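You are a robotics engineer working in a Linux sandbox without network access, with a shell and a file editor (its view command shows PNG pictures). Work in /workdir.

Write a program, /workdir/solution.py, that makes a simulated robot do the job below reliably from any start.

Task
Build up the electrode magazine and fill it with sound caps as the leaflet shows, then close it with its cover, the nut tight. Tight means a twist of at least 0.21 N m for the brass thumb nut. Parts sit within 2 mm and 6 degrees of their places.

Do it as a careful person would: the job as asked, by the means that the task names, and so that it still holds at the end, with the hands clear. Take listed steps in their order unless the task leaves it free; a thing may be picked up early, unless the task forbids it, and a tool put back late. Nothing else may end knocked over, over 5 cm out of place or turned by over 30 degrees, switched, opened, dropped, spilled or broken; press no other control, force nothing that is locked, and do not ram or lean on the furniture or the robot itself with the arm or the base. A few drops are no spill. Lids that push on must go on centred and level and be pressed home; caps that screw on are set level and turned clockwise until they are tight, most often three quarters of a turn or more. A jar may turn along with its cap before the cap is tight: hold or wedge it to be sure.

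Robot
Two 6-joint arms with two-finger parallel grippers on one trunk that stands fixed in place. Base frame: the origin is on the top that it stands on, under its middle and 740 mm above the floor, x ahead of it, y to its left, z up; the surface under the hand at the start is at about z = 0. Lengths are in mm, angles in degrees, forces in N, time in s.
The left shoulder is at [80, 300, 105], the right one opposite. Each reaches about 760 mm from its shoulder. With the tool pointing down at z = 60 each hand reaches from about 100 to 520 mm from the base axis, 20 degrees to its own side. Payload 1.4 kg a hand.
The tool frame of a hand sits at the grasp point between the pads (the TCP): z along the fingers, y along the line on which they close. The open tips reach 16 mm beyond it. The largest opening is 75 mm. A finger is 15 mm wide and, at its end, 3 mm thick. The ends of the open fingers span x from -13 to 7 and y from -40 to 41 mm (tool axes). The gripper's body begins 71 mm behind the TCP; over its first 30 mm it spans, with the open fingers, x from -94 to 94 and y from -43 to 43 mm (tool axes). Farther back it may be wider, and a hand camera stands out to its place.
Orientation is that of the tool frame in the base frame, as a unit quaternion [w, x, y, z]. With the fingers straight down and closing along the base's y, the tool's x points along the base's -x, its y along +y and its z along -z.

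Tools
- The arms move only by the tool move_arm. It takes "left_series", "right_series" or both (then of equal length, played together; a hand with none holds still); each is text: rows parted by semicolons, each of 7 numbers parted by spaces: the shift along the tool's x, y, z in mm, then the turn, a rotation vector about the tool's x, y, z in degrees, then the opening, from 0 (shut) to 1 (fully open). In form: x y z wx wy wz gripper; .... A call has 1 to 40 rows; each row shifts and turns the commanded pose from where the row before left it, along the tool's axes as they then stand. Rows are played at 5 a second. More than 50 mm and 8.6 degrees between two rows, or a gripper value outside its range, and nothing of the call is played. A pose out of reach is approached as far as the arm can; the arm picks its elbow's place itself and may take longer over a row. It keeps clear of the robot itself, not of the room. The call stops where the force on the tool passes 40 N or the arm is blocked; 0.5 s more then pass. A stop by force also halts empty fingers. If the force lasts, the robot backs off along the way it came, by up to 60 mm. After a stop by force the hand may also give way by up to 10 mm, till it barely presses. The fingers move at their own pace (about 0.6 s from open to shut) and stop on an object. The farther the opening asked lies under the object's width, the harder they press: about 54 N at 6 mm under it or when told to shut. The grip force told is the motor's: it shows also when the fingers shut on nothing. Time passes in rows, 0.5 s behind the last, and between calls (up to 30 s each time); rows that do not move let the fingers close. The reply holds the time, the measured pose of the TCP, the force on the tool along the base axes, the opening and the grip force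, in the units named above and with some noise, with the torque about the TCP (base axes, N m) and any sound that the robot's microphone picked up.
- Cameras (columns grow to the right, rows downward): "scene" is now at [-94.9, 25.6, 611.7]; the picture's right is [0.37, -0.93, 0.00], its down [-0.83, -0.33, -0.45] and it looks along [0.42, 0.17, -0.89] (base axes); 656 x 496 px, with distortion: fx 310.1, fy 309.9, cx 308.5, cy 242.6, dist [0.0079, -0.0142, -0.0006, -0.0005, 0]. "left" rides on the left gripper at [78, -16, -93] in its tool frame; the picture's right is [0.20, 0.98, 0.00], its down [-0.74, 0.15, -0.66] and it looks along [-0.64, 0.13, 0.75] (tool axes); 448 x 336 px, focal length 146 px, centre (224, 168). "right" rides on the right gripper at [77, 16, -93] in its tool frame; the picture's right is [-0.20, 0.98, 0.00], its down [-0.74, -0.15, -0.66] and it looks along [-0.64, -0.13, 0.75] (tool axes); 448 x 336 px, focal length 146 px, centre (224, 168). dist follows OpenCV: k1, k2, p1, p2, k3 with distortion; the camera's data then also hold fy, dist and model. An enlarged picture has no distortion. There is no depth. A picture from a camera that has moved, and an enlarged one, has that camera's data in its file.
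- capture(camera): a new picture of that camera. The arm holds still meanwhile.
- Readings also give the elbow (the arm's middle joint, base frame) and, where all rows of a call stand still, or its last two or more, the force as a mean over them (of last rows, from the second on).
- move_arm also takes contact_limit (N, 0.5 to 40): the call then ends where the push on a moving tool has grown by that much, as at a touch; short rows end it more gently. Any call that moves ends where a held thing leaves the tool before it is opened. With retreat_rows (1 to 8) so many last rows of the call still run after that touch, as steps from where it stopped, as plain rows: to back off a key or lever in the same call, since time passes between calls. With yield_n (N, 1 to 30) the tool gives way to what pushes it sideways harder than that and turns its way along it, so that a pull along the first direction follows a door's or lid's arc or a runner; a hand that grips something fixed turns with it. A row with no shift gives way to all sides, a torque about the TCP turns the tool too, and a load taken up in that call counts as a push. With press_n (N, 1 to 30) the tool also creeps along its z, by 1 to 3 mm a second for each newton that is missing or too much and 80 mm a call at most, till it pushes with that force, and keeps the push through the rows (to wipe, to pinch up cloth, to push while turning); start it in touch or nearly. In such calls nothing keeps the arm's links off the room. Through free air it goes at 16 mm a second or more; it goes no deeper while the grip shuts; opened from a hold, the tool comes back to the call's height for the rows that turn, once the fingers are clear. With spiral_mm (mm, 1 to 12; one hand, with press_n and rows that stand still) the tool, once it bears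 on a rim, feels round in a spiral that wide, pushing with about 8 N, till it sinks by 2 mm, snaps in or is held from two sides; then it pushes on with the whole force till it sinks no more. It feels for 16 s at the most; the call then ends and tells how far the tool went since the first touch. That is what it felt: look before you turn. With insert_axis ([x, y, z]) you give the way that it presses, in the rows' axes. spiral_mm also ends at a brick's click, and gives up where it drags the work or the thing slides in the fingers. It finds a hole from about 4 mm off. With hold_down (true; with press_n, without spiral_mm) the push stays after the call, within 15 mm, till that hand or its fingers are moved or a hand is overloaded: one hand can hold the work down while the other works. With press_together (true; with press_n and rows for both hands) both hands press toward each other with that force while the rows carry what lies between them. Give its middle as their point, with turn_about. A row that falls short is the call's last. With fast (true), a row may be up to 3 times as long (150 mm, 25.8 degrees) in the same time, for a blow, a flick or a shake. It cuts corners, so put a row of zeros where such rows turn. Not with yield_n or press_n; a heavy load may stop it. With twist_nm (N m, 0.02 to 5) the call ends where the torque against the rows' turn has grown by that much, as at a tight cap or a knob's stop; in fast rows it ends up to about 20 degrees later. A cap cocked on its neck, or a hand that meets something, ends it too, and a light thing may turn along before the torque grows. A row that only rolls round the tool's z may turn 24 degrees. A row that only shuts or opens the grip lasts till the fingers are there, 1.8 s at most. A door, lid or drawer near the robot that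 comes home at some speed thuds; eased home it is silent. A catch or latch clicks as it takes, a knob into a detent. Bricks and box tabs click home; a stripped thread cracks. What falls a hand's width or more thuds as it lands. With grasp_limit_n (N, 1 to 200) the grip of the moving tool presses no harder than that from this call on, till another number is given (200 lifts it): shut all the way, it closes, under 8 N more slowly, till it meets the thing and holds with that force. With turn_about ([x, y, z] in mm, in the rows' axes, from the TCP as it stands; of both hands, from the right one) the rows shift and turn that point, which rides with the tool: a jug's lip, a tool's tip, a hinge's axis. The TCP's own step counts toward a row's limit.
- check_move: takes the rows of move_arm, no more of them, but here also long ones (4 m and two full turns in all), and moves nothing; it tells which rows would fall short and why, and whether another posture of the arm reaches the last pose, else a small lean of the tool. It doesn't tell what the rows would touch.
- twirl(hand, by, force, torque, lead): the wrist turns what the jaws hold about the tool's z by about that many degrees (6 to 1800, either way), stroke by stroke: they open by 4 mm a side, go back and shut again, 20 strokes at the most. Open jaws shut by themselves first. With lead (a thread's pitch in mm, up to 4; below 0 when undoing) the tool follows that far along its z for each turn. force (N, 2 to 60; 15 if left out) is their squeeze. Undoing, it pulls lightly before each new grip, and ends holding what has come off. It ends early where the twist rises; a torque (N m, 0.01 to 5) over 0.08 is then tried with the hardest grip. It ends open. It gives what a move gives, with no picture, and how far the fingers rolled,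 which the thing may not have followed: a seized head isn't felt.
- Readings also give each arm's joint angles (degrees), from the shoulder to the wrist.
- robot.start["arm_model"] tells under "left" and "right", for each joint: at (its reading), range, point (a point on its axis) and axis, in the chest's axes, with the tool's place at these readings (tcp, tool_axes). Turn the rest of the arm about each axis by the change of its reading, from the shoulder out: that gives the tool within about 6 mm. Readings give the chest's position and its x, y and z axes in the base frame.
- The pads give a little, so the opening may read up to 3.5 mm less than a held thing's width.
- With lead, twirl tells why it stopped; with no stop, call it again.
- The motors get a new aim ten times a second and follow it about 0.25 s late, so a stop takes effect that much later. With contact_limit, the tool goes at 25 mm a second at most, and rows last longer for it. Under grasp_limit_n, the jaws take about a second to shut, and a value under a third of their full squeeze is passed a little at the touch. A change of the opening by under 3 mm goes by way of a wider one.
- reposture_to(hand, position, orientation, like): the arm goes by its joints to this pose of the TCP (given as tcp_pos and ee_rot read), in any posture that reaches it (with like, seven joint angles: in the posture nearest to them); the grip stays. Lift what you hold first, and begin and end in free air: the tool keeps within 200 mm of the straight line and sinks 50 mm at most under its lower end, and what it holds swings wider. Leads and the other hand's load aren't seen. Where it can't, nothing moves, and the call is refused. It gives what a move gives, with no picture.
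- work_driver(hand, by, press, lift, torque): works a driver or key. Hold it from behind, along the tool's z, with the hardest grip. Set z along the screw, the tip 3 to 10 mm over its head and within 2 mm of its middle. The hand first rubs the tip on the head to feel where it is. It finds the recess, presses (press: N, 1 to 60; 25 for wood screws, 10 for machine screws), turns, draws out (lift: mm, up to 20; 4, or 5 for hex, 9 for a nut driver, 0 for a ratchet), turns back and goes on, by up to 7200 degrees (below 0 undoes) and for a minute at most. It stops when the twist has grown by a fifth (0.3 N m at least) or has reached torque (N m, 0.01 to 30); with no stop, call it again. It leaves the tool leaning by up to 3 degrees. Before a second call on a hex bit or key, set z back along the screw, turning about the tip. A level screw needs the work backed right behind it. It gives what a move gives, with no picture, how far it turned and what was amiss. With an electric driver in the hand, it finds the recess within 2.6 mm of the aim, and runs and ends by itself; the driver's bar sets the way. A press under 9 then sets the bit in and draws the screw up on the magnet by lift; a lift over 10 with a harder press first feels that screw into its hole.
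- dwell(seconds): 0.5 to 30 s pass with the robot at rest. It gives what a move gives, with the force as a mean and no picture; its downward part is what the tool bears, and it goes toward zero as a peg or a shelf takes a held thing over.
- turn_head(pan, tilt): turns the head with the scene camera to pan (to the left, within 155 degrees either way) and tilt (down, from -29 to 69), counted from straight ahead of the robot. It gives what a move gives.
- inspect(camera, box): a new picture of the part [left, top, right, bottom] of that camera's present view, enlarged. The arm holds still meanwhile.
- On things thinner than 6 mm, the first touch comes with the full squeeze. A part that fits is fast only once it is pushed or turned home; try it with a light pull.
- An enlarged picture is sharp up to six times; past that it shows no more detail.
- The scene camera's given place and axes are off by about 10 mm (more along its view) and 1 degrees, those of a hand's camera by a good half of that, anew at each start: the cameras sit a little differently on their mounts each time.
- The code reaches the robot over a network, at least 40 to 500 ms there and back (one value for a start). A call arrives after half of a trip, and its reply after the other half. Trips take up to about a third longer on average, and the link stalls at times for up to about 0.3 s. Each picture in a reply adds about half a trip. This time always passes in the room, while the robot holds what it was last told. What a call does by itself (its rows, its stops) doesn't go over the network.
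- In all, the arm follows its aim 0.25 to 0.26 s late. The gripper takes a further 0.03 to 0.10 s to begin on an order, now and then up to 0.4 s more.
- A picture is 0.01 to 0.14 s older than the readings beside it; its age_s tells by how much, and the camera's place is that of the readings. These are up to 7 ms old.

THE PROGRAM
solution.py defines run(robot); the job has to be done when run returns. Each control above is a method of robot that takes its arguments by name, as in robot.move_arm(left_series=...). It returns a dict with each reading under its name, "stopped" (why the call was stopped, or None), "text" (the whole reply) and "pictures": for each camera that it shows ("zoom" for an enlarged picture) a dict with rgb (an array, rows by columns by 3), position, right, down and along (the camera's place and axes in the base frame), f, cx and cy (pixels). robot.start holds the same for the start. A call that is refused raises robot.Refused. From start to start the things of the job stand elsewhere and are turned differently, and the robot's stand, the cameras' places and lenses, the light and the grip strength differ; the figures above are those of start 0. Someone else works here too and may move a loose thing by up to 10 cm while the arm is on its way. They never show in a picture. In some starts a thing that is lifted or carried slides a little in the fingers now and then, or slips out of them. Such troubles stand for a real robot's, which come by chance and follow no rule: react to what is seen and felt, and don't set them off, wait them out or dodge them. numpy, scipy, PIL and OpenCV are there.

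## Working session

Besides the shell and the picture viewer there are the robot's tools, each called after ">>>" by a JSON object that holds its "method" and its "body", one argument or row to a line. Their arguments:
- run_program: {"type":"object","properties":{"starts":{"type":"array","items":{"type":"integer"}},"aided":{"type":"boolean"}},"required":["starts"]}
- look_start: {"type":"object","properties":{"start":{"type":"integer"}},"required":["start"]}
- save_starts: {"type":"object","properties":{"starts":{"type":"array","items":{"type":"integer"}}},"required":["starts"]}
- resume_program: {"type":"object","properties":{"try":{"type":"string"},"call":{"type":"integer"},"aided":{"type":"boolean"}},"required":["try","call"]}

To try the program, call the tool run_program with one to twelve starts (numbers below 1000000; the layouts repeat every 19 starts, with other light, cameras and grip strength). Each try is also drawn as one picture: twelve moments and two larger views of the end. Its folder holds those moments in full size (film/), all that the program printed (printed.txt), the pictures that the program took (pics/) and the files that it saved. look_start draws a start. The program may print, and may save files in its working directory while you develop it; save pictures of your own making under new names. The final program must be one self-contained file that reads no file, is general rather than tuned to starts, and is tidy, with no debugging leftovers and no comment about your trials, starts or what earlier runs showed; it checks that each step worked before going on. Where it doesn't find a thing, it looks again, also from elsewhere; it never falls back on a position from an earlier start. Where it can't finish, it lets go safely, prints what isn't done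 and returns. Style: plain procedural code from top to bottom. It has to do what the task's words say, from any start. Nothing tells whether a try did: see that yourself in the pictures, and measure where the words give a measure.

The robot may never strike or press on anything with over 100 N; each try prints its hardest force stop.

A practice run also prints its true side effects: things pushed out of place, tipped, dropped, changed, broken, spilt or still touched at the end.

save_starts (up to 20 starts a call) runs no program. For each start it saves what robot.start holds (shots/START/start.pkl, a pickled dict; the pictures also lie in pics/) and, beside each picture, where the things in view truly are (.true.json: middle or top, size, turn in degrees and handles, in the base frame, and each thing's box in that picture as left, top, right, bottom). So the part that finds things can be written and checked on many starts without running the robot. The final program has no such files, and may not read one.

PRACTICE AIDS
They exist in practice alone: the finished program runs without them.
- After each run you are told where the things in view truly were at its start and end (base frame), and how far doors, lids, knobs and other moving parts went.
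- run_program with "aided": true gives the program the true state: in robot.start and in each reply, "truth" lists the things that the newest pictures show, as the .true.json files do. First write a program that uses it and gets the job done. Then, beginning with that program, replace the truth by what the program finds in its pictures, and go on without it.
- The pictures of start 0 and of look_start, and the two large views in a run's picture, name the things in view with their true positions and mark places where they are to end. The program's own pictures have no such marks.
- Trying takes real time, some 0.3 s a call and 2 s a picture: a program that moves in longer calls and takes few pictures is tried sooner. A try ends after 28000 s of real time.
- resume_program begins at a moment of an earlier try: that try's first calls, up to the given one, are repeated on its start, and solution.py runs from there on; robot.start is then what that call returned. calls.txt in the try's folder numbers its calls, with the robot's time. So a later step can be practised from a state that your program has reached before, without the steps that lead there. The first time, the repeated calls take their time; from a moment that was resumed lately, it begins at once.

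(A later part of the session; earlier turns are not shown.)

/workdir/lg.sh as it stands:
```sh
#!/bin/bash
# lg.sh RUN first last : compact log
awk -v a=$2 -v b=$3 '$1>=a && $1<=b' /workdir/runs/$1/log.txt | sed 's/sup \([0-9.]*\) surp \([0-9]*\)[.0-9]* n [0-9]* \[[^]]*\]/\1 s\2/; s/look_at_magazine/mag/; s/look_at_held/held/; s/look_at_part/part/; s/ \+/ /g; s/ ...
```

>>> {"method": "run_program", "body": {
  "starts": [20,22,27,31,34,35,36,1144,1202,45,71,1150],
  "aided": true
}}

```text
start 20: the program ran to its end; ended at 1304 s after 895 calls; force stops 0; side effects: none; picture: runs/038_start20/film.png
truly, at the start (base frame, mm): black cap carrier middle [241.0, 49.0, 13.0], turned -177.0 degrees; red end stop middle [394.0, -143.0, 11.0], turned -99.0 degrees; domed copper cap middle [117.0, -147.0, 11.0], turned 77.0 degrees; domed copper cap middle [474.0, -221.0, 11.0], turned -20.0 degrees; pointed silver cap middle [207.0, -603.0, 12.0], turned 123.0 degrees; domed copper cap middle [344.0, -595.0, 11.0], turned -139.0 degrees; pointed silver cap middle [299.0, -588.0, 12.0], turned -36.0 degrees; domed copper cap middle [436.0, -306.0, 11.0], turned -40.0 degrees; domed copper cap middle [425.0, -208.0, 11.0], turned 25.0 degrees; pointed silver cap middle [184.0, -303.0, 8.0], turned -168.0 degrees; domed copper cap middle [413.0, -258.0, 11.0], turned 64.0 degrees; clear magazine cover middle [317.0, 264.0, 8.0], turned 127.0 degrees; brass thumb nut middle [150.0, -258.0, 9.0], turned -6.0 degrees; burnt welding cap middle [299.0, -353.0, 14.0], turned -90.0 degrees; blue cap tray middle [275.0, -425.0, 5.0], turned -90.0 degrees; burnt welding cap middle [251.0, -449.0, 14.0], turned -90.0 degrees
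truly, at the end (base frame, mm): black cap carrier middle [264.0, -190.0, 37.0], turned -90.0 degrees; red end stop middle [207.0, -190.0, 35.0], turned -79.0 degrees; domed copper cap middle [302.0, -234.0, 35.0], turned 73.0 degrees; domed copper cap middle [240.0, -243.0, 35.0], turned -34.0 degrees; pointed silver cap middle [320.0, -174.0, 36.0], turned -141.0 degrees; domed copper cap middle [216.0, -221.0, 35.0], turned -19.0 degrees; pointed silver cap middle [320.0, -207.0, 36.0], turned 31.0 degrees; pointed silver cap middle [273.0, -248.0, 36.0], turned 29.0 degrees; domed copper cap middle [216.0, -159.0, 35.0], turned 6.0 degrees; domed copper cap middle [303.0, -147.0, 35.0], turned 40.0 degrees; pointed silver cap middle [240.0, -138.0, 36.0], turned -24.0 degrees; domed copper cap middle [273.0, -133.0, 35.0], turned 89.0 degrees; clear magazine cover middle [265.0, -190.0, 57.0], turned 10.0 degrees; brass thumb nut middle [265.0, -190.0, 74.0], turned 76.0 degrees
The magazine is filled and closed; the nut took a twist of 0.41 N m.

start 22: the program ran to its end; ended at 1274 s after 815 calls; force stops 0; side effects: none; picture: runs/038_start22/film.png
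truly, at the start (base frame, mm): black cap carrier middle [228.0, 52.0, 13.0], turned -48.0 degrees; red end stop middle [118.0, -160.0, 11.0], turned 106.0 degrees; domed copper cap middle [64.0, -123.0, 11.0], turned -147.0 degrees; domed copper cap middle [412.0, -266.0, 11.0], turned 1.0 degrees; pointed silver cap middle [305.0, -526.0, 16.0], turned 3.0 degrees; domed copper cap middle [211.0, -400.0, 15.0], turned -163.0 degrees; pointed silver cap middle [191.0, -442.0, 16.0], turned -100.0 degrees; pointed silver cap middle [418.0, -188.0, 12.0], turned -141.0 degrees; domed copper cap middle [426.0, -327.0, 11.0], turned 87.0 degrees; domed copper cap middle [223.0, -586.0, 11.0], turned -2.0 degrees; pointed silver cap middle [463.0, -513.0, 12.0], turned 127.0 degrees; domed copper cap middle [165.0, -303.0, 11.0], turned 0.0 degrees; clear magazine cover middle [339.0, 268.0, 8.0], turned 160.0 degrees; brass thumb nut middle [474.0, -241.0, 9.0], turned -148.0 degrees; burnt welding cap middle [255.0, -465.0, 14.0], turned -89.0 degrees; blue cap tray middle [279.0, -441.0, 5.0], turned -89.0 degrees
truly, at the end (base frame, mm): black cap carrier middle [265.0, -190.0, 37.0], turned -90.0 degrees; red end stop middle [207.0, -190.0, 35.0], turned 93.0 degrees; domed copper cap middle [217.0, -158.0, 35.0], turned -159.0 degrees; domed copper cap middle [303.0, -234.0, 35.0], turned 8.0 degrees; pointed silver cap middle [321.0, -174.0, 36.0], turned 141.0 degrees; domed copper cap middle [273.0, -132.0, 35.0], turned -124.0 degrees; pointed silver cap middle [273.0, -247.0, 36.0], turned -73.0 degrees; pointed silver cap middle [321.0, -207.0, 36.0], turned -127.0 degrees; domed copper cap middle [303.0, -146.0, 35.0], turned 121.0 degrees; domed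 copper cap middle [216.0, -221.0, 35.0], turned 153.0 degrees; pointed silver cap middle [241.0, -137.0, 36.0], turned -176.0 degrees; domed copper cap middle [241.0, -243.0, 35.0], turned -58.0 degrees; clear magazine cover middle [265.0, -190.0, 57.0], turned 78.0 degrees; brass thumb nut middle [265.0, -190.0, 74.0], turned 58.0 degrees
solution.py:840: RuntimeWarning: invalid value encountered in cast
  index = np.round((points[..., :2] - MAP_CORNER) / MAP_STEP).astype(int)
The magazine is filled and closed; the nut took a twist of 0.41 N m.

start 27: the program ran to its end; ended at 1167 s after 873 calls; force stops 0; side effects: none; picture: runs/038_start27/film.png
truly, at the start (base frame, mm): black cap carrier middle [195.0, 8.0, 13.0], turned 4.0 degrees; red end stop middle [439.0, -196.0, 11.0], turned -4.0 degrees; domed copper cap middle [474.0, -193.0, 11.0], turned 94.0 degrees; pointed silver cap middle [396.0, -452.0, 16.0], turned -118.0 degrees; domed copper cap middle [499.0, -248.0, 11.0], turned 114.0 degrees; pointed silver cap middle [159.0, -558.0, 12.0], turned -112.0 degrees; pointed silver cap middle [314.0, -117.0, 12.0], turned 62.0 degrees; domed copper cap middle [155.0, -453.0, 11.0], turned 80.0 degrees; domed copper cap middle [210.0, -277.0, 11.0], turned -121.0 degrees; pointed silver cap middle [458.0, -362.0, 8.0], turned -54.0 degrees; domed copper cap middle [363.0, -556.0, 15.0], turned -130.0 degrees; clear magazine cover middle [452.0, 173.0, 8.0], turned -18.0 degrees; brass thumb nut middle [507.0, -107.0, 9.0], turned -65.0 degrees; burnt welding cap middle [356.0, -416.0, 14.0], turned -86.0 degrees; blue cap tray middle [337.0, -489.0, 5.0], turned -86.0 degrees; burnt welding cap middle [314.0, -515.0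, 14.0], turned -86.0 degrees
truly, at the end (base frame, mm): black cap carrier middle [315.0, -240.0, 37.0], turned -90.0 degrees; red end stop middle [257.0, -240.0, 35.0], turned 7.0 degrees; domed copper cap middle [266.0, -209.0, 35.0], turned -31.0 degrees; domed copper cap middle [352.0, -284.0, 35.0], turned 90.0 degrees; pointed silver cap middle [290.0, -188.0, 36.0], turned -64.0 degrees; domed copper cap middle [290.0, -293.0, 35.0], turned -3.0 degrees; pointed silver cap middle [370.0, -224.0, 36.0], turned -28.0 degrees; domed copper cap middle [353.0, -196.0, 35.0], turned -178.0 degrees; domed copper cap middle [323.0, -183.0, 35.0], turned -70.0 degrees; pointed silver cap middle [323.0, -298.0, 36.0], turned 125.0 degrees; domed copper cap middle [265.0, -271.0, 35.0], turned -118.0 degrees; clear magazine cover middle [315.0, -240.0, 57.0], turned -67.0 degrees; brass thumb nut middle [315.0, -240.0, 74.0], turned -81.0 degrees
The magazine is filled and closed; the nut took a twist of 0.41 N m.

start 31: the program ran to its end; ended at 1544 s after 973 calls; force stops 0; side effects: none; picture: runs/038_start31/film.png
truly, at the start (base frame, mm): black cap carrier middle [604.0, 200.0, 13.0], turned -20.0 degrees; red end stop middle [497.0, 72.0, 11.0], turned 117.0 degrees; domed copper cap middle [467.0, 69.0, 8.0], turned -138.0 degrees; domed copper cap middle [311.0, -212.0, 11.0], turned -32.0 degrees; pointed silver cap middle [-19.0, -78.0, 12.0], turned -76.0 degrees; domed copper cap middle [178.0, 250.0, 11.0], turned -142.0 degrees; pointed silver cap middle [252.0, -53.0, 16.0], turned -66.0 degrees; pointed silver cap middle [511.0, -25.0, 12.0], turned -3.0 degrees; domed copper cap middle [235.0, 215.0, 11.0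], turned 124.0 degrees; domed copper cap middle [182.0, 156.0, 11.0], turned -133.0 degrees; pointed silver cap middle [407.0, -73.0, 12.0], turned -97.0 degrees; domed copper cap middle [238.0, -164.0, 15.0], turned 146.0 degrees; clear magazine cover middle [711.0, 391.0, 8.0], turned 129.0 degrees; brass thumb nut middle [264.0, 255.0, 9.0], turned 9.0 degrees; hand brush middle [297.0, -524.0, 39.0], turned -57.0 degrees; burnt welding cap middle [302.0, -2.0, 14.0], turned -135.0 degrees
truly, at the end (base frame, mm): black cap carrier middle [371.0, 138.0, 37.0], turned -135.0 degrees; red end stop middle [330.0, 179.0, 35.0], turned 85.0 degrees; domed copper cap middle [366.0, 80.0, 35.0], turned -111.0 degrees; domed copper cap middle [418.0, 172.0, 35.0], turned 15.0 degrees; pointed silver cap middle [392.0, 192.0, 36.0], turned 80.0 degrees; domed copper cap middle [314.0, 150.0, 35.0], turned 100.0 degrees; pointed silver cap middle [336.0, 92.0, 36.0], turned -49.0 degrees; pointed silver cap middle [398.0, 87.0, 36.0], turned 42.0 degrees; domed copper cap middle [316.0, 118.0, 35.0], turned -171.0 degrees; domed copper cap middle [359.0, 195.0, 35.0], turned -116.0 degrees; pointed silver cap middle [421.0, 109.0, 36.0], turned -81.0 degrees; domed copper cap middle [429.0, 142.0, 35.0], turned -156.0 degrees; clear magazine cover middle [371.0, 138.0, 57.0], turned 28.0 degrees; brass thumb nut middle [371.0, 138.0, 74.0], turned 60.0 degrees
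The magazine is filled and closed; the nut took a twist of 0.38 N m.

start 34: the program ran to its end; ended at 1365 s after 832 calls; force stops 0; side effects: none; picture: runs/038_start34/film.png
truly, at the start (base frame, mm): black cap carrier middle [380.0, 367.0, 13.0], turned 94.0 degrees; red end stop middle [147.0, -144.0, 15.0], turned 107.0 degrees; domed copper cap middle [218.0, -115.0, 15.0], turned 94.0 degrees; domed copper cap middle [209.0, 178.0, 11.0], turned -141.0 degrees; pointed silver cap middle [262.0, 254.0, 12.0], turned 141.0 degrees; domed copper cap middle [368.0, -53.0, 11.0], turned 130.0 degrees; pointed silver cap middle [336.0, -98.0, 8.0], turned -143.0 degrees; pointed silver cap middle [293.0, -153.0, 12.0], turned 138.0 degrees; domed copper cap middle [433.0, -92.0, 11.0], turned -112.0 degrees; domed copper cap middle [414.0, -6.0, 11.0], turned 163.0 degrees; pointed silver cap middle [243.0, -218.0, 12.0], turned -15.0 degrees; domed copper cap middle [292.0, -17.0, 11.0], turned -18.0 degrees; clear magazine cover middle [717.0, 379.0, 8.0], turned -162.0 degrees; brass thumb nut middle [471.0, 229.0, 9.0], turned -101.0 degrees; burnt welding cap middle [245.0, -37.0, 14.0], turned -135.0 degrees; hand brush middle [262.0, -559.0, 39.0], turned -57.0 degrees
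truly, at the end (base frame, mm): black cap carrier middle [335.0, 103.0, 37.0], turned -135.0 degrees; red end stop middle [295.0, 144.0, 35.0], turned -166.0 degrees; domed copper cap middle [323.0, 160.0, 35.0], turned 147.0 degrees; domed copper cap middle [382.0, 137.0, 35.0], turned -146.0 degrees; pointed silver cap middle [301.0, 56.0, 36.0], turned 109.0 degrees; domed copper cap middle [279.0, 115.0, 35.0], turned 135.0 degrees; pointed silver cap middle [355.0, 157.0, 36.0], turned 140.0 degrees; pointed silver cap middle [363.0, 52.0, 36.0], turned 146.0 degrees; domed copper cap middle [393.0, 107.0, 35.0], turned -96.0 degrees; domed copper cap middle [331.0, 45.0, 35.0], turned 162.0 degrees; pointed silver cap middle [386.0, 75.0, 36.0], turned 26.0 degrees; domed copper cap middle [281.0, 82.0, 35.0], turned 70.0 degrees; clear magazine cover middle [336.0, 103.0, 57.0], turned -157.0 degrees; brass thumb nut middle [336.0, 103.0, 74.0], turned -165.0 degrees
The magazine is filled and closed; the nut took a twist of 0.43 N m.

start 35: the program ran to its end; ended at 1425 s after 1039 calls; force stops 0; side effects: none; picture: runs/038_start35/film.png
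truly, at the start (base frame, mm): black cap carrier middle [146.0, -147.0, 13.0], turned 136.0 degrees; red end stop middle [413.0, -369.0, 11.0], turned -169.0 degrees; domed copper cap middle [699.0, -452.0, 11.0], turned 10.0 degrees; domed copper cap middle [567.0, -82.0, 11.0], turned 53.0 degrees; pointed silver cap middle [295.0, -347.0, 12.0], turned -67.0 degrees; domed copper cap middle [486.0, -351.0, 15.0], turned -21.0 degrees; pointed silver cap middle [419.0, -281.0, 12.0], turned 32.0 degrees; pointed silver cap middle [719.0, -181.0, 12.0], turned 1.0 degrees; domed copper cap middle [547.0, -44.0, 11.0], turned -87.0 degrees; domed copper cap middle [478.0, -514.0, 11.0], turned -19.0 degrees; pointed silver cap middle [673.0, -207.0, 12.0], turned -28.0 degrees; domed copper cap middle [525.0, -96.0, 11.0], turned -150.0 degrees; clear magazine cover middle [238.0, 126.0, 8.0], turned -23.0 degrees; brass thumb nut middle [407.0, 7.0, 9.0], turned 56.0 degrees; burnt welding cap middle [532.0, -250.0, 14.0], turned -45.0 degrees; blue cap tray middle [566.0, -318.0, 5.0], turned -45.0 degrees
truly, at the end (base frame, mm): black cap carrier middle [392.0, -159.0, 37.0], turned -45.0 degrees; red end stop middle [351.0, -200.0, 35.0], turned -115.0 degrees; domed copper cap middle [379.0, -216.0, 35.0], turned -15.0 degrees; domed copper cap middle [336.0, -171.0, 35.0], turned -111.0 degrees; pointed silver cap middle [338.0, -139.0, 36.0], turned -66.0 degrees; domed copper cap middle [358.0, -113.0, 35.0], turned -35.0 degrees; pointed silver cap middle [420.0, -109.0, 36.0], turned 79.0 degrees; pointed silver cap middle [438.0, -195.0, 36.0], turned -38.0 degrees; domed copper cap middle [388.0, -101.0, 35.0], turned -104.0 degrees; domed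 copper cap middle [412.0, -214.0, 35.0], turned 24.0 degrees; pointed silver cap middle [443.0, -132.0, 36.0], turned -100.0 degrees; domed copper cap middle [450.0, -163.0, 35.0], turned -151.0 degrees; clear magazine cover middle [392.0, -159.0, 57.0], turned -105.0 degrees; brass thumb nut middle [392.0, -159.0, 74.0], turned 106.0 degrees; white spatter guard middle [-297.0, 424.0, 8.0], turned -45.0 degrees; leaflet middle [-192.0, 1010.0, 133.0], turned -45.0 degrees
The magazine is filled and closed; the nut took a twist of 0.39 N m.

start 36: the program ran to its end; ended at 1086 s after 762 calls; force stops 0; side effects: none; picture: runs/038_start36/film.png
truly, at the start (base frame, mm): black cap carrier middle [520.0, 212.0, 13.0], turned -40.0 degrees; red end stop middle [304.0, -187.0, 11.0], turned -74.0 degrees; domed copper cap middle [131.0, 229.0, 11.0], turned 24.0 degrees; domed copper cap middle [199.0, 156.0, 11.0], turned -130.0 degrees; pointed silver cap middle [214.0, -67.0, 16.0], turned 27.0 degrees; domed copper cap middle [410.0, -36.0, 11.0], turned -157.0 degrees; pointed silver cap middle [178.0, 120.0, 12.0], turned -164.0 degrees; pointed silver cap middle [224.0, -129.0, 16.0], turned 136.0 degrees; domed copper cap middle [311.0, -26.0, 8.0], turned 145.0 degrees; domed copper cap middle [382.0, -81.0, 11.0], turned 177.0 degrees; pointed silver cap middle [247.0, -235.0, 12.0], turned 62.0 degrees; domed copper cap middle [136.0, -25.0, 15.0], turned 176.0 degrees; clear magazine cover middle [688.0, 326.0, 8.0], turned 75.0 degrees; brass thumb nut middle [452.0, 9.0, 9.0], turned -35.0 degrees; blue cap tray middle [177.0, -71.0, 5.0], turned -135.0 degrees; burnt welding cap middle [245.0, -37.0, 14.0], turned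 -135.0 degrees
truly, at the end (base frame, mm): black cap carrier middle [336.0, 102.0, 37.0], turned -135.0 degrees; red end stop middle [295.0, 143.0, 35.0], turned -19.0 degrees; domed copper cap middle [394.0, 106.0, 35.0], turned -101.0 degrees; domed copper cap middle [280.0, 115.0, 35.0], turned -43.0 degrees; pointed silver cap middle [301.0, 56.0, 36.0], turned 102.0 degrees; domed copper cap middle [282.0, 82.0, 35.0], turned -155.0 degrees; pointed silver cap middle [356.0, 157.0, 36.0], turned -147.0 degrees; pointed silver cap middle [364.0, 51.0, 36.0], turned -170.0 degrees; domed copper cap middle [324.0, 159.0, 35.0], turned -156.0 degrees; domed copper cap middle [382.0, 137.0, 35.0], turned -163.0 degrees; pointed silver cap middle [387.0, 74.0, 36.0], turned 87.0 degrees; domed copper cap middle [332.0, 44.0, 35.0], turned -148.0 degrees; clear magazine cover middle [336.0, 103.0, 57.0], turned -15.0 degrees; brass thumb nut middle [336.0, 103.0, 74.0], turned 36.0 degrees
The magazine is filled and closed; the nut took a twist of 0.41 N m.

start 1144: the program ran to its end; ended at 1173 s after 888 calls; force stops 0; side effects: none; picture: runs/038_start1144/film.png
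truly, at the start (base frame, mm): black cap carrier middle [154.0, -177.0, 13.0], turned -53.0 degrees; red end stop middle [543.0, -406.0, 15.0], turned 6.0 degrees; domed copper cap middle [768.0, -151.0, 11.0], turned -89.0 degrees; domed copper cap middle [512.0, -109.0, 11.0], turned -30.0 degrees; pointed silver cap middle [652.0, -79.0, 12.0], turned 70.0 degrees; domed copper cap middle [546.0, -301.0, 15.0], turned -41.0 degrees; pointed silver cap middle [680.0, -453.0, 12.0], turned -17.0 degrees; pointed silver cap middle [527.0, -483.0, 12.0], turned 65.0 degrees; domed copper cap middle [235.0, -273.0, 11.0], turned -167.0 degrees; domed copper cap middle [277.0, -210.0, 11.0], turned 57.0 degrees; pointed silver cap middle [280.0, -264.0, 12.0], turned 85.0 degrees; domed copper cap middle [325.0, -322.0, 11.0], turned 98.0 degrees; clear magazine cover middle [271.0, 182.0, 8.0], turned 140.0 degrees; brass thumb nut middle [547.0, -29.0, 9.0], turned 165.0 degrees; vacuum flask middle [375.0, 530.0, 127.0], turned -45.0 degrees; leaflet middle [654.0, 219.0, 133.0], turned -45.0 degrees
truly, at the end (base frame, mm): black cap carrier middle [392.0, -159.0, 37.0], turned -45.0 degrees; red end stop middle [351.0, -201.0, 35.0], turned 24.0 degrees; domed copper cap middle [388.0, -102.0, 35.0], turned -119.0 degrees; domed copper cap middle [358.0, -113.0, 35.0], turned -52.0 degrees; pointed silver cap middle [439.0, -194.0, 36.0], turned 4.0 degrees; pointed silver cap middle [338.0, -139.0, 36.0], turned 6.0 degrees; pointed silver cap middle [444.0, -132.0, 36.0], turned 101.0 degrees; domed copper cap middle [336.0, -172.0, 35.0], turned 176.0 degrees; domed copper cap middle [380.0, -216.0, 35.0], turned 29.0 degrees; pointed silver cap middle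 [420.0, -109.0, 36.0], turned 95.0 degrees; domed copper cap middle [413.0, -214.0, 35.0], turned 119.0 degrees; clear magazine cover middle [393.0, -159.0, 57.0], turned 89.0 degrees; brass thumb nut middle [392.0, -159.0, 74.0], turned 28.0 degrees
The magazine is filled and closed; the nut took a twist of 0.39 N m.

start 1202: the program ran to its end; ended at 1053 s after 782 calls; force stops 0; side effects: none; picture: runs/038_start1202/film.png
truly, at the start (base frame, mm): black cap carrier middle [168.0, -23.0, 13.0], turned -68.0 degrees; red end stop middle [488.0, -274.0, 11.0], turned 164.0 degrees; domed copper cap middle [183.0, -209.0, 11.0], turned 11.0 degrees; pointed silver cap middle [248.0, -398.0, 16.0], turned 45.0 degrees; domed copper cap middle [326.0, -550.0, 15.0], turned -127.0 degrees; pointed silver cap middle [445.0, -434.0, 12.0], turned -175.0 degrees; pointed silver cap middle [184.0, -658.0, 12.0], turned -83.0 degrees; domed copper cap middle [483.0, -376.0, 11.0], turned 154.0 degrees; domed copper cap middle [256.0, -470.0, 15.0], turned -128.0 degrees; pointed silver cap middle [429.0, -319.0, 12.0], turned 89.0 degrees; domed copper cap middle [504.0, -133.0, 11.0], turned 85.0 degrees; clear magazine cover middle [292.0, 218.0, 8.0], turned 11.0 degrees; brass thumb nut middle [471.0, 9.0, 9.0], turned 52.0 degrees; burnt welding cap middle [284.0, -507.0, 14.0], turned -82.0 degrees; blue cap tray middle [305.0, -479.0, 5.0], turned -82.0 degrees; burnt welding cap middle [319.0, -405.0, 14.0], turned -82.0 degrees
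truly, at the end (base frame, mm): black cap carrier middle [314.0, -240.0, 37.0], turned -90.0 degrees; red end stop middle [257.0, -240.0, 35.0], turned 54.0 degrees; domed copper cap middle [266.0, -271.0, 35.0], turned -61.0 degrees; domed copper cap middle [353.0, -284.0, 35.0], turned 13.0 degrees; pointed silver cap middle [323.0, -297.0, 36.0], turned -29.0 degrees; domed copper cap middle [323.0, -182.0, 35.0], turned -85.0 degrees; pointed silver cap middle [290.0, -188.0, 36.0], turned -157.0 degrees; pointed silver cap middle [371.0, -223.0, 36.0], turned -13.0 degrees; domed copper cap middle [266.0, -209.0, 35.0], turned -22.0 degrees; domed copper cap middle [353.0, -196.0, 35.0], turned -73.0 degrees; pointed silver cap middle [370.0, -256.0, 36.0], turned 124.0 degrees; domed copper cap middle [291.0, -293.0, 35.0], turned -89.0 degrees; clear magazine cover middle [315.0, -240.0, 57.0], turned -39.0 degrees; brass thumb nut middle [315.0, -240.0, 74.0], turned 0.0 degrees
The magazine is filled and closed; the nut took a twist of 0.45 N m.

start 45: the program ran to its end; ended at 1789 s after 1420 calls; force stops 0; side effects: none; picture: runs/038_start45/film.png
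truly, at the start (base frame, mm): black cap carrier middle [113.0, 148.0, 13.0], turned -132.0 degrees; red end stop middle [555.0, -108.0, 11.0], turned 39.0 degrees; domed copper cap middle [266.0, -342.0, 11.0], turned -19.0 degrees; domed copper cap middle [498.0, -92.0, 11.0], turned 132.0 degrees; pointed silver cap middle [646.0, -167.0, 12.0], turned -129.0 degrees; domed copper cap middle [707.0, -422.0, 11.0], turned -85.0 degrees; pointed silver cap middle [457.0, -266.0, 12.0], turned 30.0 degrees; pointed silver cap middle [287.0, -65.0, 12.0], turned -29.0 degrees; domed copper cap middle [231.0, -148.0, 11.0], turned 153.0 degrees; domed copper cap middle [536.0, -382.0, 15.0], turned 49.0 degrees; pointed silver cap middle [623.0, -349.0, 16.0], turned -13.0 degrees; domed copper cap middle [363.0, -300.0, 11.0], turned 100.0 degrees; clear magazine cover middle [360.0, 109.0, 8.0], turned 4.0 degrees; brass thumb nut middle [520.0, -5.0, 9.0], turned -154.0 degrees; burnt welding cap middle [532.0, -250.0, 14.0], turned -45.0 degrees; blue cap tray middle [566.0, -318.0, 5.0], turned -45.0 degrees
truly, at the end (base frame, mm): black cap carrier middle [392.0, -159.0, 37.0], turned -45.0 degrees; red end stop middle [351.0, -200.0, 35.0], turned 53.0 degrees; domed copper cap middle [380.0, -216.0, 35.0], turned 5.0 degrees; domed copper cap middle [358.0, -113.0, 35.0], turned 146.0 degrees; pointed silver cap middle [337.0, -139.0, 36.0], turned -119.0 degrees; domed copper cap middle [335.0, -172.0, 35.0], turned 48.0 degrees; pointed silver cap middle [443.0, -131.0, 36.0], turned 27.0 degrees; pointed silver cap middle [419.0, -108.0, 36.0], turned -62.0 degrees; pointed silver cap middle [438.0, -194.0, 36.0], turned 20.0 degrees; domed copper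 cap middle [388.0, -101.0, 35.0], turned 86.0 degrees; clear magazine cover middle [392.0, -159.0, 57.0], turned -34.0 degrees; brass thumb nut middle [392.0, -159.0, 74.0], turned 29.0 degrees
The magazine is filled and closed; the nut took a twist of 0.41 N m.

start 71: the program ran to its end; ended at 1342 s after 968 calls; force stops 0; side effects: none; picture: runs/038_start71/film.png
truly, at the start (base frame, mm): black cap carrier middle [377.0, 326.0, 13.0], turned 53.0 degrees; red end stop middle [315.0, -133.0, 11.0], turned -12.0 degrees; domed copper cap middle [172.0, -169.0, 15.0], turned -143.0 degrees; domed copper cap middle [309.0, -207.0, 11.0], turned 154.0 degrees; pointed silver cap middle [142.0, 104.0, 12.0], turned 170.0 degrees; domed copper cap middle [285.0, -258.0, 11.0], turned 4.0 degrees; pointed silver cap middle [461.0, 178.0, 12.0], turned 75.0 degrees; pointed silver cap middle [239.0, 27.0, 12.0], turned -139.0 degrees; domed copper cap middle [267.0, -195.0, 11.0], turned 153.0 degrees; domed copper cap middle [12.0, -146.0, 11.0], turned -142.0 degrees; pointed silver cap middle [502.0, 94.0, 12.0], turned 32.0 degrees; domed copper cap middle [153.0, -13.0, 15.0], turned -58.0 degrees; clear magazine cover middle [672.0, 332.0, 8.0], turned -2.0 degrees; brass thumb nut middle [365.0, -45.0, 9.0], turned 11.0 degrees; blue cap tray middle [177.0, -71.0, 5.0], turned -135.0 degrees; burnt welding cap middle [245.0, -37.0, 14.0], turned -135.0 degrees
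truly, at the end (base frame, mm): black cap carrier middle [335.0, 103.0, 37.0], turned -136.0 degrees; red end stop middle [295.0, 144.0, 35.0], turned 8.0 degrees; domed copper cap middle [324.0, 159.0, 35.0], turned -65.0 degrees; domed copper cap middle [330.0, 45.0, 35.0], turned 171.0 degrees; pointed silver cap middle [300.0, 57.0, 36.0], turned -178.0 degrees; domed copper cap middle [394.0, 105.0, 35.0], turned 104.0 degrees; pointed silver cap middle [362.0, 51.0, 36.0], turned 61.0 degrees; pointed silver cap middle [357.0, 156.0, 36.0], turned -126.0 degrees; domed copper cap middle [281.0, 83.0, 35.0], turned 156.0 degrees; domed copper cap middle [382.0, 136.0, 35.0], turned 93.0 degrees; pointed silver cap middle [386.0, 74.0, 36.0], turned 42.0 degrees; domed copper cap middle [279.0, 115.0, 35.0], turned -30.0 degrees; clear magazine cover middle [336.0, 103.0, 57.0], turned 8.0 degrees; brass thumb nut middle [336.0, 103.0, 74.0], turned -41.0 degrees
The magazine is filled and closed; the nut took a twist of 0.47 N m.

start 1150: the program ran to its end; ended at 1429 s after 864 calls; force stops 0; side effects: none; picture: runs/038_start1150/film.png
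truly, at the start (base frame, mm): black cap carrier middle [357.0, 370.0, 13.0], turned 37.0 degrees; red end stop middle [378.0, 5.0, 11.0], turned 167.0 degrees; domed copper cap middle [72.0, -151.0, 11.0], turned -85.0 degrees; domed copper cap middle [438.0, 43.0, 11.0], turned 116.0 degrees; pointed silver cap middle [232.0, 259.0, 12.0], turned -140.0 degrees; domed copper cap middle [204.0, -129.0, 15.0], turned 172.0 degrees; pointed silver cap middle [296.0, 277.0, 12.0], turned 94.0 degrees; pointed silver cap middle [332.0, 27.0, 12.0], turned 15.0 degrees; domed copper cap middle [554.0, 99.0, 11.0], turned -92.0 degrees; domed copper cap middle [401.0, -120.0, 11.0], turned -8.0 degrees; pointed silver cap middle [192.0, 42.0, 16.0], turned 130.0 degrees; domed copper cap middle [484.0, 71.0, 11.0], turned -91.0 degrees; clear magazine cover middle [745.0, 452.0, 8.0], turned 20.0 degrees; brass thumb nut middle [495.0, 234.0, 9.0], turned -174.0 degrees; hand brush middle [297.0, -524.0, 39.0], turned -57.0 degrees; burnt welding cap middle [280.0, -2.0, 14.0], turned -135.0 degrees
truly, at the end (base frame, mm): black cap carrier middle [371.0, 138.0, 37.0], turned -136.0 degrees; red end stop middle [330.0, 179.0, 35.0], turned -156.0 degrees; domed copper cap middle [314.0, 151.0, 35.0], turned 2.0 degrees; domed copper cap middle [418.0, 172.0, 35.0], turned 144.0 degrees; pointed silver cap middle [335.0, 92.0, 36.0], turned 175.0 degrees; domed copper cap middle [360.0, 195.0, 35.0], turned -96.0 degrees; pointed silver cap middle [392.0, 192.0, 36.0], turned 84.0 degrees; pointed silver cap middle [421.0, 109.0, 36.0], turned -45.0 degrees; domed copper cap middle [316.0, 118.0, 35.0], turned -100.0 degrees; domed copper cap middle [366.0,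 80.0, 35.0], turned 11.0 degrees; pointed silver cap middle [398.0, 86.0, 36.0], turned 152.0 degrees; domed copper cap middle [429.0, 141.0, 35.0], turned -88.0 degrees; clear magazine cover middle [371.0, 138.0, 57.0], turned -31.0 degrees; brass thumb nut middle [371.0, 138.0, 74.0], turned 133.0 degrees
The magazine is filled and closed; the nut took a twist of 0.38 N m.
```

```bash
cd /workdir; python3 ev.py 038 | cut -c1-900
```

```text
20 : SURVEY@4 CAR red copx6 silx3 NOPLAN-silx3 SWEEP-sil@444 r sil cov STOP-nut@580 moved-nut@582 REACH@585 REFUSED@586 REACH@587 REFUSED@588 REACH@589 REFUSED@590 REACH@591 REFUSED@592 REACH@593 REFUSED@594 moved-nut@595x4 r thread1 tw0.41 NUT=0.41 END n=895 t=1303.9 wall=1836.93
22 : SURVEY@4 CAR red copx6 silx4 NOLINE@496 NOPUT-cov@496 r SURVEY@506 cov thread1 tw0.41 NUT=0.41 END n=815 t=1273.4 wall=1785.58
27 : SURVEY@4 CAR red copx6 rx2 silx3 NOPLAN-sil sil r cov thread1 tw0.41 NUT=0.41 END n=873 t=1167.4 wall=1701.95
31 : SURVEY@4 CAR red moved-cop@155 rx2 copx6 sil STOP-sil@475 NOLINE@475 NOPUT-sil@475 r SURVEY@487 silx3 r cov thread1 tw0.38 NUT=0.38 END n=973 t=1543.3 wall=2299.83
34 : SURVEY@4 CAR red copx6 sil r silx3 r cov thread1 tw0.43 NUT=0.43 END n=832 t=1365.2 wall=1981.47
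35 : SURVEY@4 CAR lost-red@99 SURVEY@100 red copx5 r cop silx2 moved-sil@449x3 r sil moved-sil@533 r sil NOGRIP-cov@627 SLIP-cov@628 SURVEY@631 SLIP-cov@673 NOLINE@673 NOPUT-cov@673 SURVEY@675 cov thread2 tw0.39 NUT=0.39 END n=1039 t=1424.6 wall=2023.97
36 : SURVEY@4 CAR red r copx6 silx4 r cov thread1 REACH@611 tw0.41 NUT=0.41 REACH@758 END n=762 t=1086.2 wall=1561.80
45 : SURVEY@4 NOLINE@97 NOPUT-CAR@97 r SURVEY@107 CAR red copx5 r cop silx2 r sil NOPLAN-silx3 SWEEP-sil@618 NOPLAN-silx3 SURVEY@717 NOPLAN-silx2 SWEEP-sil@771 NOPLAN-silx4 SURVEY@849 moved-sil@908 NOPLAN-silx4 SWEEP-sil@908 NOPLAN-silx4 SURVEY@990 r sil cov r thread1 tw0.41 NUT=0.41 END n=1420 t=1788.5 wall=2630.39
71 : SURVEY@4 CAR red copx4 cop*3@374 cop silx4 r cov lost-nut@622 SURVEY@624 r thread2 tw0.47 NUT=0.47 REACH@965 END n=968 t=1342.2 wall=2112.14
1144 : SURVEY@4 CAR red copx5 NOPLAN-cop hookTrue@310 r cop sil moved-sil@401x3 r sil r silx2 cov r thread1 tw0.39 NUT=0.39 REACH@884 END n=888 t=1172.7 wall=1704.97
1150 : SURVEY@4 CAR red copx6 silx4 NOPLAN-cov hookTrue@504 r cov thread1 tw0.37 tw0.38 NUT=0.38 END n=864 t=1429.2 wall=2115.16
1202 : SURVEY@4 CAR red copx5 SWEEP-cop@312 REACH@322x4 REFUSED@332 REACH@333 REFUSED@334 REACH@335 REFUSED@336 REACH@337 REFUSED@338 REACH@339 REFUSED@340 REACH@341 REFUSED@342 REACH@343 REFUSED@344x2 cop silx3 NOPLAN-sil sil cov thread1 tw0.45 NUT=0.45 END n=782 t=1053.5 wall=1535.35
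```

View /workdir/runs/038_start45/film.png

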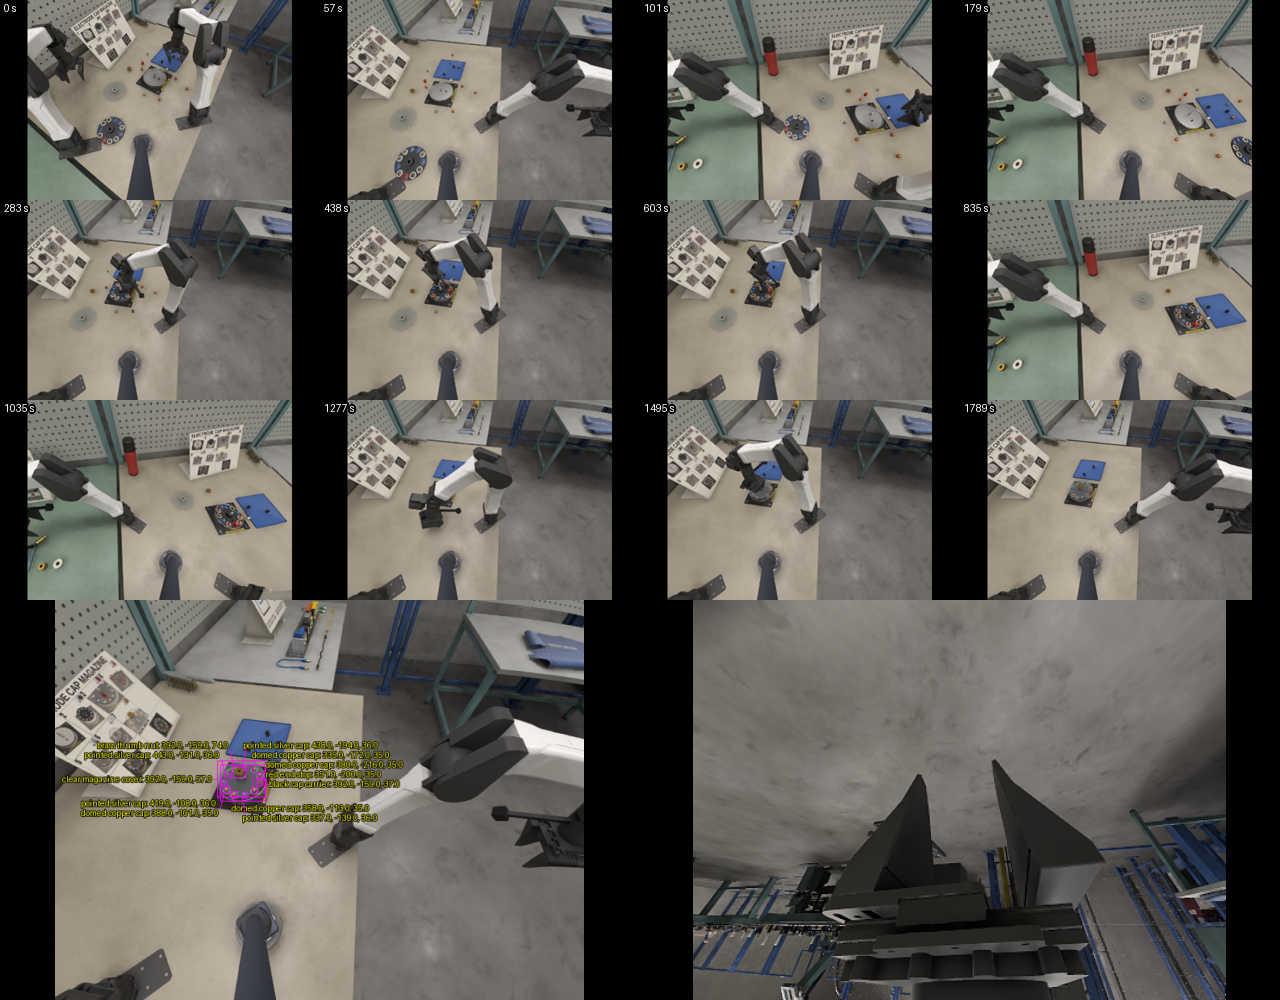

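```bash
cd /workdir; grep -h "is_seen_seated" runs/038_start45/log.txt | sed 's/.*\] //' | tr '\n' ';'; echo; for s in 27 1144; do grep -h "is_seen_seated" runs/038_start$s/log.txt | sed 's/.*\] //' | tr '\n' ';'; echo; done; ./lg.sh 038_start45 610 1060 230 | grep "plan_\|survey ->\|search_with\|approach ->\|part ->" | head -50
```

```text
tilt 0;tilt 0;tilt 0;tilt 0;tilt 0;tilt 0;tilt 0;tilt 0;tilt 0;tilt 0;tilt 0;tilt 0;tilt 0;
tilt 0;tilt 0;tilt 0;tilt 0;tilt 0;tilt 0;tilt 0;tilt 0;tilt 0;tilt 0;tilt 0;tilt 0;tilt 0;
tilt 0;tilt 0;tilt 0;tilt 0;tilt 0;tilt 0;tilt 0;tilt 0;tilt 0;tilt 0;tilt 0;tilt 0;tilt 0;
 618 682.2 seat_part -> True
 618 682.2 plan_grasp -> silver [580.4 144.5 8.1] lean 74.60 none
 618 682.2 plan_grasp -> silver [692.4 62.9 8. ] lean 79.30 none
 618 682.2 plan_grasp -> silver [480.6 583.4 8.1] lean 89.40 none
 618 682.2 search_with_hands silver
 716 796.8 search_with_hands -> ('silver', array([480.6, 583.4, 8.1]), 'lean', 89.4, np.float64(0.4)) ('silver', array([580.4, 144.5, 8.1]), 'lean', 74.6, np.float64(0.39)) ('silver', array([692.4, 62.9, 8. ]), 'lean', 79.3, np.fl
 716 796.8 plan_grasp -> silver [580.4 144.5 8.1] lean 74.60 none
 716 796.8 plan_grasp -> silver [692.4 62.9 8. ] lean 79.30 none
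 716 796.8 plan_grasp -> silver [480.6 583.4 8.1] lean 89.40 none
 771 853.8 survey -> True housing [ 397.3 -150.9 -0. ] cover [359 117 8] 1.00; nut [520 5 9] 0.74; burnt [ 536 -239 15] 0.53; burnt [ 572 -341 15] 0.50; silver [480 583 8] L 0.40; silver [692 62 8] L 0.38
 771 853.8 plan_grasp -> silver [692.5 62.1 8.1] lean 79.60 none
 771 853.8 plan_grasp -> silver [479.8 582.8 8.1] lean 88.20 none
 771 853.8 search_with_hands silver
 831 925.8 plan_grasp -> silver [ 47.1 218.6 8. ] lean 86.70 none
 848 944.3 search_with_hands -> ('silver', array([479.8, 582.8, 8.1]), 'lean', 88.2, np.float64(0.4)) ('silver', array([692.5, 62.1, 8.1]), 'lean', 79.6, np.float64(0.38)) ('silver', array([ 47.1, 218.6, 8. ]), 'lean', 86.7, np.fl
 848 944.3 plan_grasp -> silver [692.5 62.1 8.1] lean 79.60 none
 848 944.3 plan_grasp -> silver [ 47.1 218.6 8. ] lean 86.70 none
 848 944.3 plan_grasp -> silver [479.8 582.8 8.1] lean 88.20 none
 904 1001.2 survey -> True housing [ 397.3 -150.9 -0. ] cover [359 117 8] 1.00; nut [520 6 9] 0.74; burnt [ 537 -239 15] 0.52; burnt [ 572 -340 15] 0.52; silver [ 456 -251 11] L 0.41; silver [480 583 8] L 0.40; silver [791 283 7] 
 904 1001.2 plan_grasp -> silver [ 456. -251. 11.1] lean 110.60 right tilt 10.00 q [ 3.1 30.3 88.8 55. 4.4 46.8]
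 908 1010.1 part -> 0.29 s13 silver [ 452.8 -269.8 7.9] lean 83.60 true [457, -266, 12] tilt 66
 908 1010.1 approach -> moved
 908 1010.1 plan_grasp -> silver [ 452.8 -269.8 7.9] lean 83.60 none
 908 1010.1 plan_grasp -> silver [577.7 145.3 7.9] lean 73.90 none
 908 1010.1 plan_grasp -> silver [790.7 282.7 7.4] lean 105.10 none
 908 1010.1 plan_grasp -> silver [480.2 582.7 8.1] lean 89.00 none
 908 1010.1 search_with_hands silver
 989 1097.0 search_with_hands -> ('silver', array([ 452.8, -269.8, 7.9]), 'lean', 83.6, np.float64(0.41)) ('silver', array([480.2, 582.7, 8.1]), 'lean', 89, np.float64(0.4)) ('silver', array([790.7, 282.7, 7.4]), 'lean', 105.1, np
 989 1097.0 plan_grasp -> silver [ 452.8 -269.8 7.9] lean 83.60 none
 989 1097.0 plan_grasp -> silver [577.7 145.3 7.9] lean 73.90 none
 989 1097.0 plan_grasp -> silver [790.7 282.7 7.4] lean 105.10 none
 989 1097.0 plan_grasp -> silver [480.2 582.7 8.1] lean 89.00 none
1015 1125.8 survey -> True housing [ 397.3 -150.9 -0. ] cover [359 117 8] 1.00; nut [520 6 9] 0.74; burnt [ 572 -340 15] 0.52; silver [ 459 -254 11] L 0.51; burnt [ 536 -238 15] 0.51
1015 1125.8 plan_grasp -> silver [ 459.3 -253.6 11.2] lean 69.30 right tilt 5.00 q [-1.5 41.7 72.7 70. -6.2 42.8]
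1019 1134.8 part -> 0.37 s2 silver [ 463.6 -254.9 11.7] lean 70.30 true [457, -266, 12] tilt 66
1021 1137.2 part -> 0.46 s2 silver [ 464. -256.7 11.5] lean 67.40 true [457, -266, 12] tilt 66
1023 1138.8 part -> 0.53 s0 silver [ 463.8 -256.5 11.7] lean 64.70 true [457, -266, 12] tilt 66
1031 1148.2 part -> 0.52 s1 silver [ 463.3 -255.8 12. ] lean 68.70 true [457, -266, 12] tilt 66
1037 1155.1 part -> 0.59 s0 silver [ 462.9 -255.8 12.1] lean 68.30 true [457, -266, 12] tilt 66
1037 1155.1 approach -> there
1048 1170.8 seat_part -> True
1048 1170.8 plan_grasp -> silver [240. -8. 11.] lean 0.00 right tilt 16.00 q [ 56.5 12.1 113.8 38.6 -4. -0.3]
1052 1175.2 part -> 0.46 s0 silver [236.1 -10.7 11. ] lean 0.00 true [234, -16, 12] tilt 0
1054 1177.3 part -> 0.44 s1 silver [236.6 -9.7 10.9] lean 0.00 true [234, -16, 12] tilt 0
1056 1179.0 part -> 0.48 s0 silver [236.1 -9.4 10.9] lean 0.00 true [234, -16, 12] tilt 0
```

```bash
cd /workdir; ./lg.sh 038_start20 572 612 200 | sed 's/right hand out of reach, approached as far as the arm can//; s/the arm would meet the robot.s body; //; s/right joints allow.*//' | head -42; echo; ./lg.sh 038_start31 468 477 260 | tail -9; echo;  ./lg.sh 038_start22 488 498 260; echo; ./lg.sh 038_start45 88 98 260
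```

```text
 572 694.8 held -> 0.48 s0 rel [ 0.7 -0.4 49.2] lean 0.35 open 32.90 true [265, -190, 57] tilt 0
 572 694.8 put_in -> True
 572 694.8 let_go left
 574 698.5 move_tool -> True [12 25 45] miss [-0.7 0.9 0. ]
 574 698.5 let_go -> True
 575 698.5 is_seen_seated -> 0.44 s5 cover true [265, -190, 57] tilt 0
 575 698.5 seat_part -> True
 575 698.5 plan_grasp -> nut [ 147. -260.3 9. ] lean 0.00 right tilt 0.00 q [ 11.9 -33.7 151.1 59.3 -0.2 37.3]
 577 708.6 approach right
 580 716.5 STOPPED move_arm stopped in row 31 (right hand): the arm was blocked (arm near the robot's body); the commanded pose is now the measured one [0.2, 0.5, 0.7] [-1.5, -0.2, -2.8]
 580 716.5 travel -> False
 582 719.2 move_tool -> True [12 25 45] miss [0.6 1.2 0. ]
 582 719.2 approach -> moved
 582 719.2 plan_grasp -> nut [ 147. -260.3 9. ] lean 0.00 right tilt 20.00 q [-16.7 -18.4 149.9 61. -12.1 37.1]
 582 719.2 approach right
 584 720.4 CHECK_MOVE ["right hand would fall short: row 17, 18, 19, 20 (row 17: short by 4.0 mm and 2.0 degrees; no clear posture reaches the last pose from here;
 585 722.4 MOVE_ARM [": row 6 (row 6: short by 4.0 mm and 2.0 degrees)", "
 586 722.4 REFUSED reposture_to it found no way there; nothing moved
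 587 723.7 MOVE_ARM [": row 2 (row 2: short by 5.0 mm and 3.0 degrees)", "
 588 723.7 REFUSED reposture_to it found no way there; nothing moved
 589 724.6 MOVE_ARM [": row 1 (row 1: short by 8.0 mm and 3.0 degrees)", "
 590 724.6 REFUSED reposture_to it found no way there; nothing moved
 591 725.6 MOVE_ARM [": row 1 (row 1: short by 8.0 mm and 3.0 degrees)", "
 592 725.6 REFUSED reposture_to it found no way there; nothing moved
 593 726.6 MOVE_ARM [": row 1 (row 1: short by 8.0 mm and 3.0 degrees)", "
 593 726.6 travel -> False
 594 726.6 REFUSED reposture_to it found no way there; nothing moved
 595 728.8 move_tool -> True [12 25 45] miss [ 1.4 -0.6 -3.4]
 595 728.8 approach -> moved
 595 728.8 plan_grasp -> nut [ 147. -260.3 9. ] lean 0.00 right tilt 20.00 q [ 70.4 -16.4 147.3 62.2 10.4 -32.7]
 595 728.8 approach right
 597 730.1 CHECK_MOVE ["right hand would fall short: row 16, 17, 18, 19, 20, 21, 22, 23, 24, 25, 26, 27, 28, 29, 30, 31, 32, 33, 34, 35, 36, 37, 38, 39, 40 (row 16: the arm would meet the robot's body
 598 730.1 CHECK_MOVE ["right hand would fall short: row 24, 25, 26, 27, 28, 29, 30, 31, 32, 33, 34, 35, 36 (row 24: short by 4.0 mm and 1.0 degrees; no clear post
 599 730.1 CHECK_MOVE ["right hand would fall short: row 10, 11, 12, 13, 14, 15, 16, 17, 18, 19, 20 (row 10: short by 1.0 mm and 4.0 degrees; no clear posture reac
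 599 730.1 travel -> False
 599 730.1 approach -> moved
 599 730.1 plan_grasp -> nut [ 147. -260.3 9. ] lean 0.00 right tilt 30.00 q [ 81.7 -7.7 147. 62.7 15.1 -29.5]
 599 730.1 approach right
 601 731.9 CHECK_MOVE ["right hand would fall short: row 24, 25, 26, 27, 28, 29, 30, 31, 32, 33, 34, 35, 36 (row 24: short by 9.0 mm and 2.0 degrees; no clear post
 602 731.9 CHECK_MOVE ["right hand would fall short: row 16, 17, 18, 19, 20, 21, 22, 23, 24, 25, 26, 27, 28, 29, 30, 31, 32, 33, 34, 35, 36, 37, 38, 39, 40 (row 16: the arm would meet the robot's body
 602 731.9 travel -> False
 602 731.9 approach -> moved

 473 669.2 seat_part right
 473 669.2 put_in right
 473 669.2 line_up right
 475 674.9 STOPPED move_arm stopped in row 20 (right hand): the arm was blocked; the commanded pose is now the measured one [0.6, 0, 0.5] [1.1, 0.4, 0.2]
 475 674.9 travel -> False
 475 674.9 line_up -> False
 475 674.9 put_in -> False
 475 674.9 seat_part -> False
 475 674.9 set_down right

 491 637.2 aim -> 2.78
 492 638.8 lower -> -0.48
 493 638.8 part -> 0.52 s0 cover [338.1 269.9 8. ] lean 0.00 true [339, 268, 8] tilt 0
 493 638.8 approach -> there
 493 638.8 grip left
 495 642.9 move_tool -> True [12 25 45] miss [-1.4 0.7 -2.1]
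 496 642.9 held -> 0.58 s0 rel [ -69.3 -461.3 43.1] lean 0.44 open 33.20 true [335, 269, 51] tilt 0
 496 642.9 grip -> True
 496 642.9 seat_part left
 496 642.9 put_in left
 496 642.9 line_up left
 496 642.9 travel -> False
 496 642.9 line_up -> False
 496 642.9 put_in -> False
 496 642.9 seat_part -> False
 496 642.9 set_down left

 88 116.5 lower -> -0.23
 89 116.5 part -> 0.87 s0 carrier [111.3 153.3 12.5] lean 0.00 true [113, 148, 13] tilt 0
 89 116.5 approach -> there
 89 116.5 grip right
 91 120.2 move_tool -> True [12 25 45] miss [ 1.1 -0.8 -12. ]
 92 120.2 held -> 0.86 s8 rel [ -19.7 -413.6 33.1] lean 6.06 open 34.20 true [115, 149, 45] tilt 7
 92 120.2 grip -> True
 92 120.2 seat_part right
 92 120.2 put_in right
 92 120.2 line_up right
 95 124.6 mag -> 0.82 s2 rel [-4.4 0.9 91.9] lean 0.39 open 33.80 true [397, -156, 97] tilt 14
 96 124.6 held -> none rel [-4.4 0.9 91.9] lean 0.39 open 33.80 true [397, -156, 97] tilt 14
 97 124.6 held -> 0.87 s9 rel [-5.8 0.1 88.6] lean 13.75 open 33.80 true [397, -156, 97] tilt 14
 97 124.6 line_up -> False
 97 124.6 put_in -> False
 97 124.6 seat_part -> False
 97 124.6 set_down right
```

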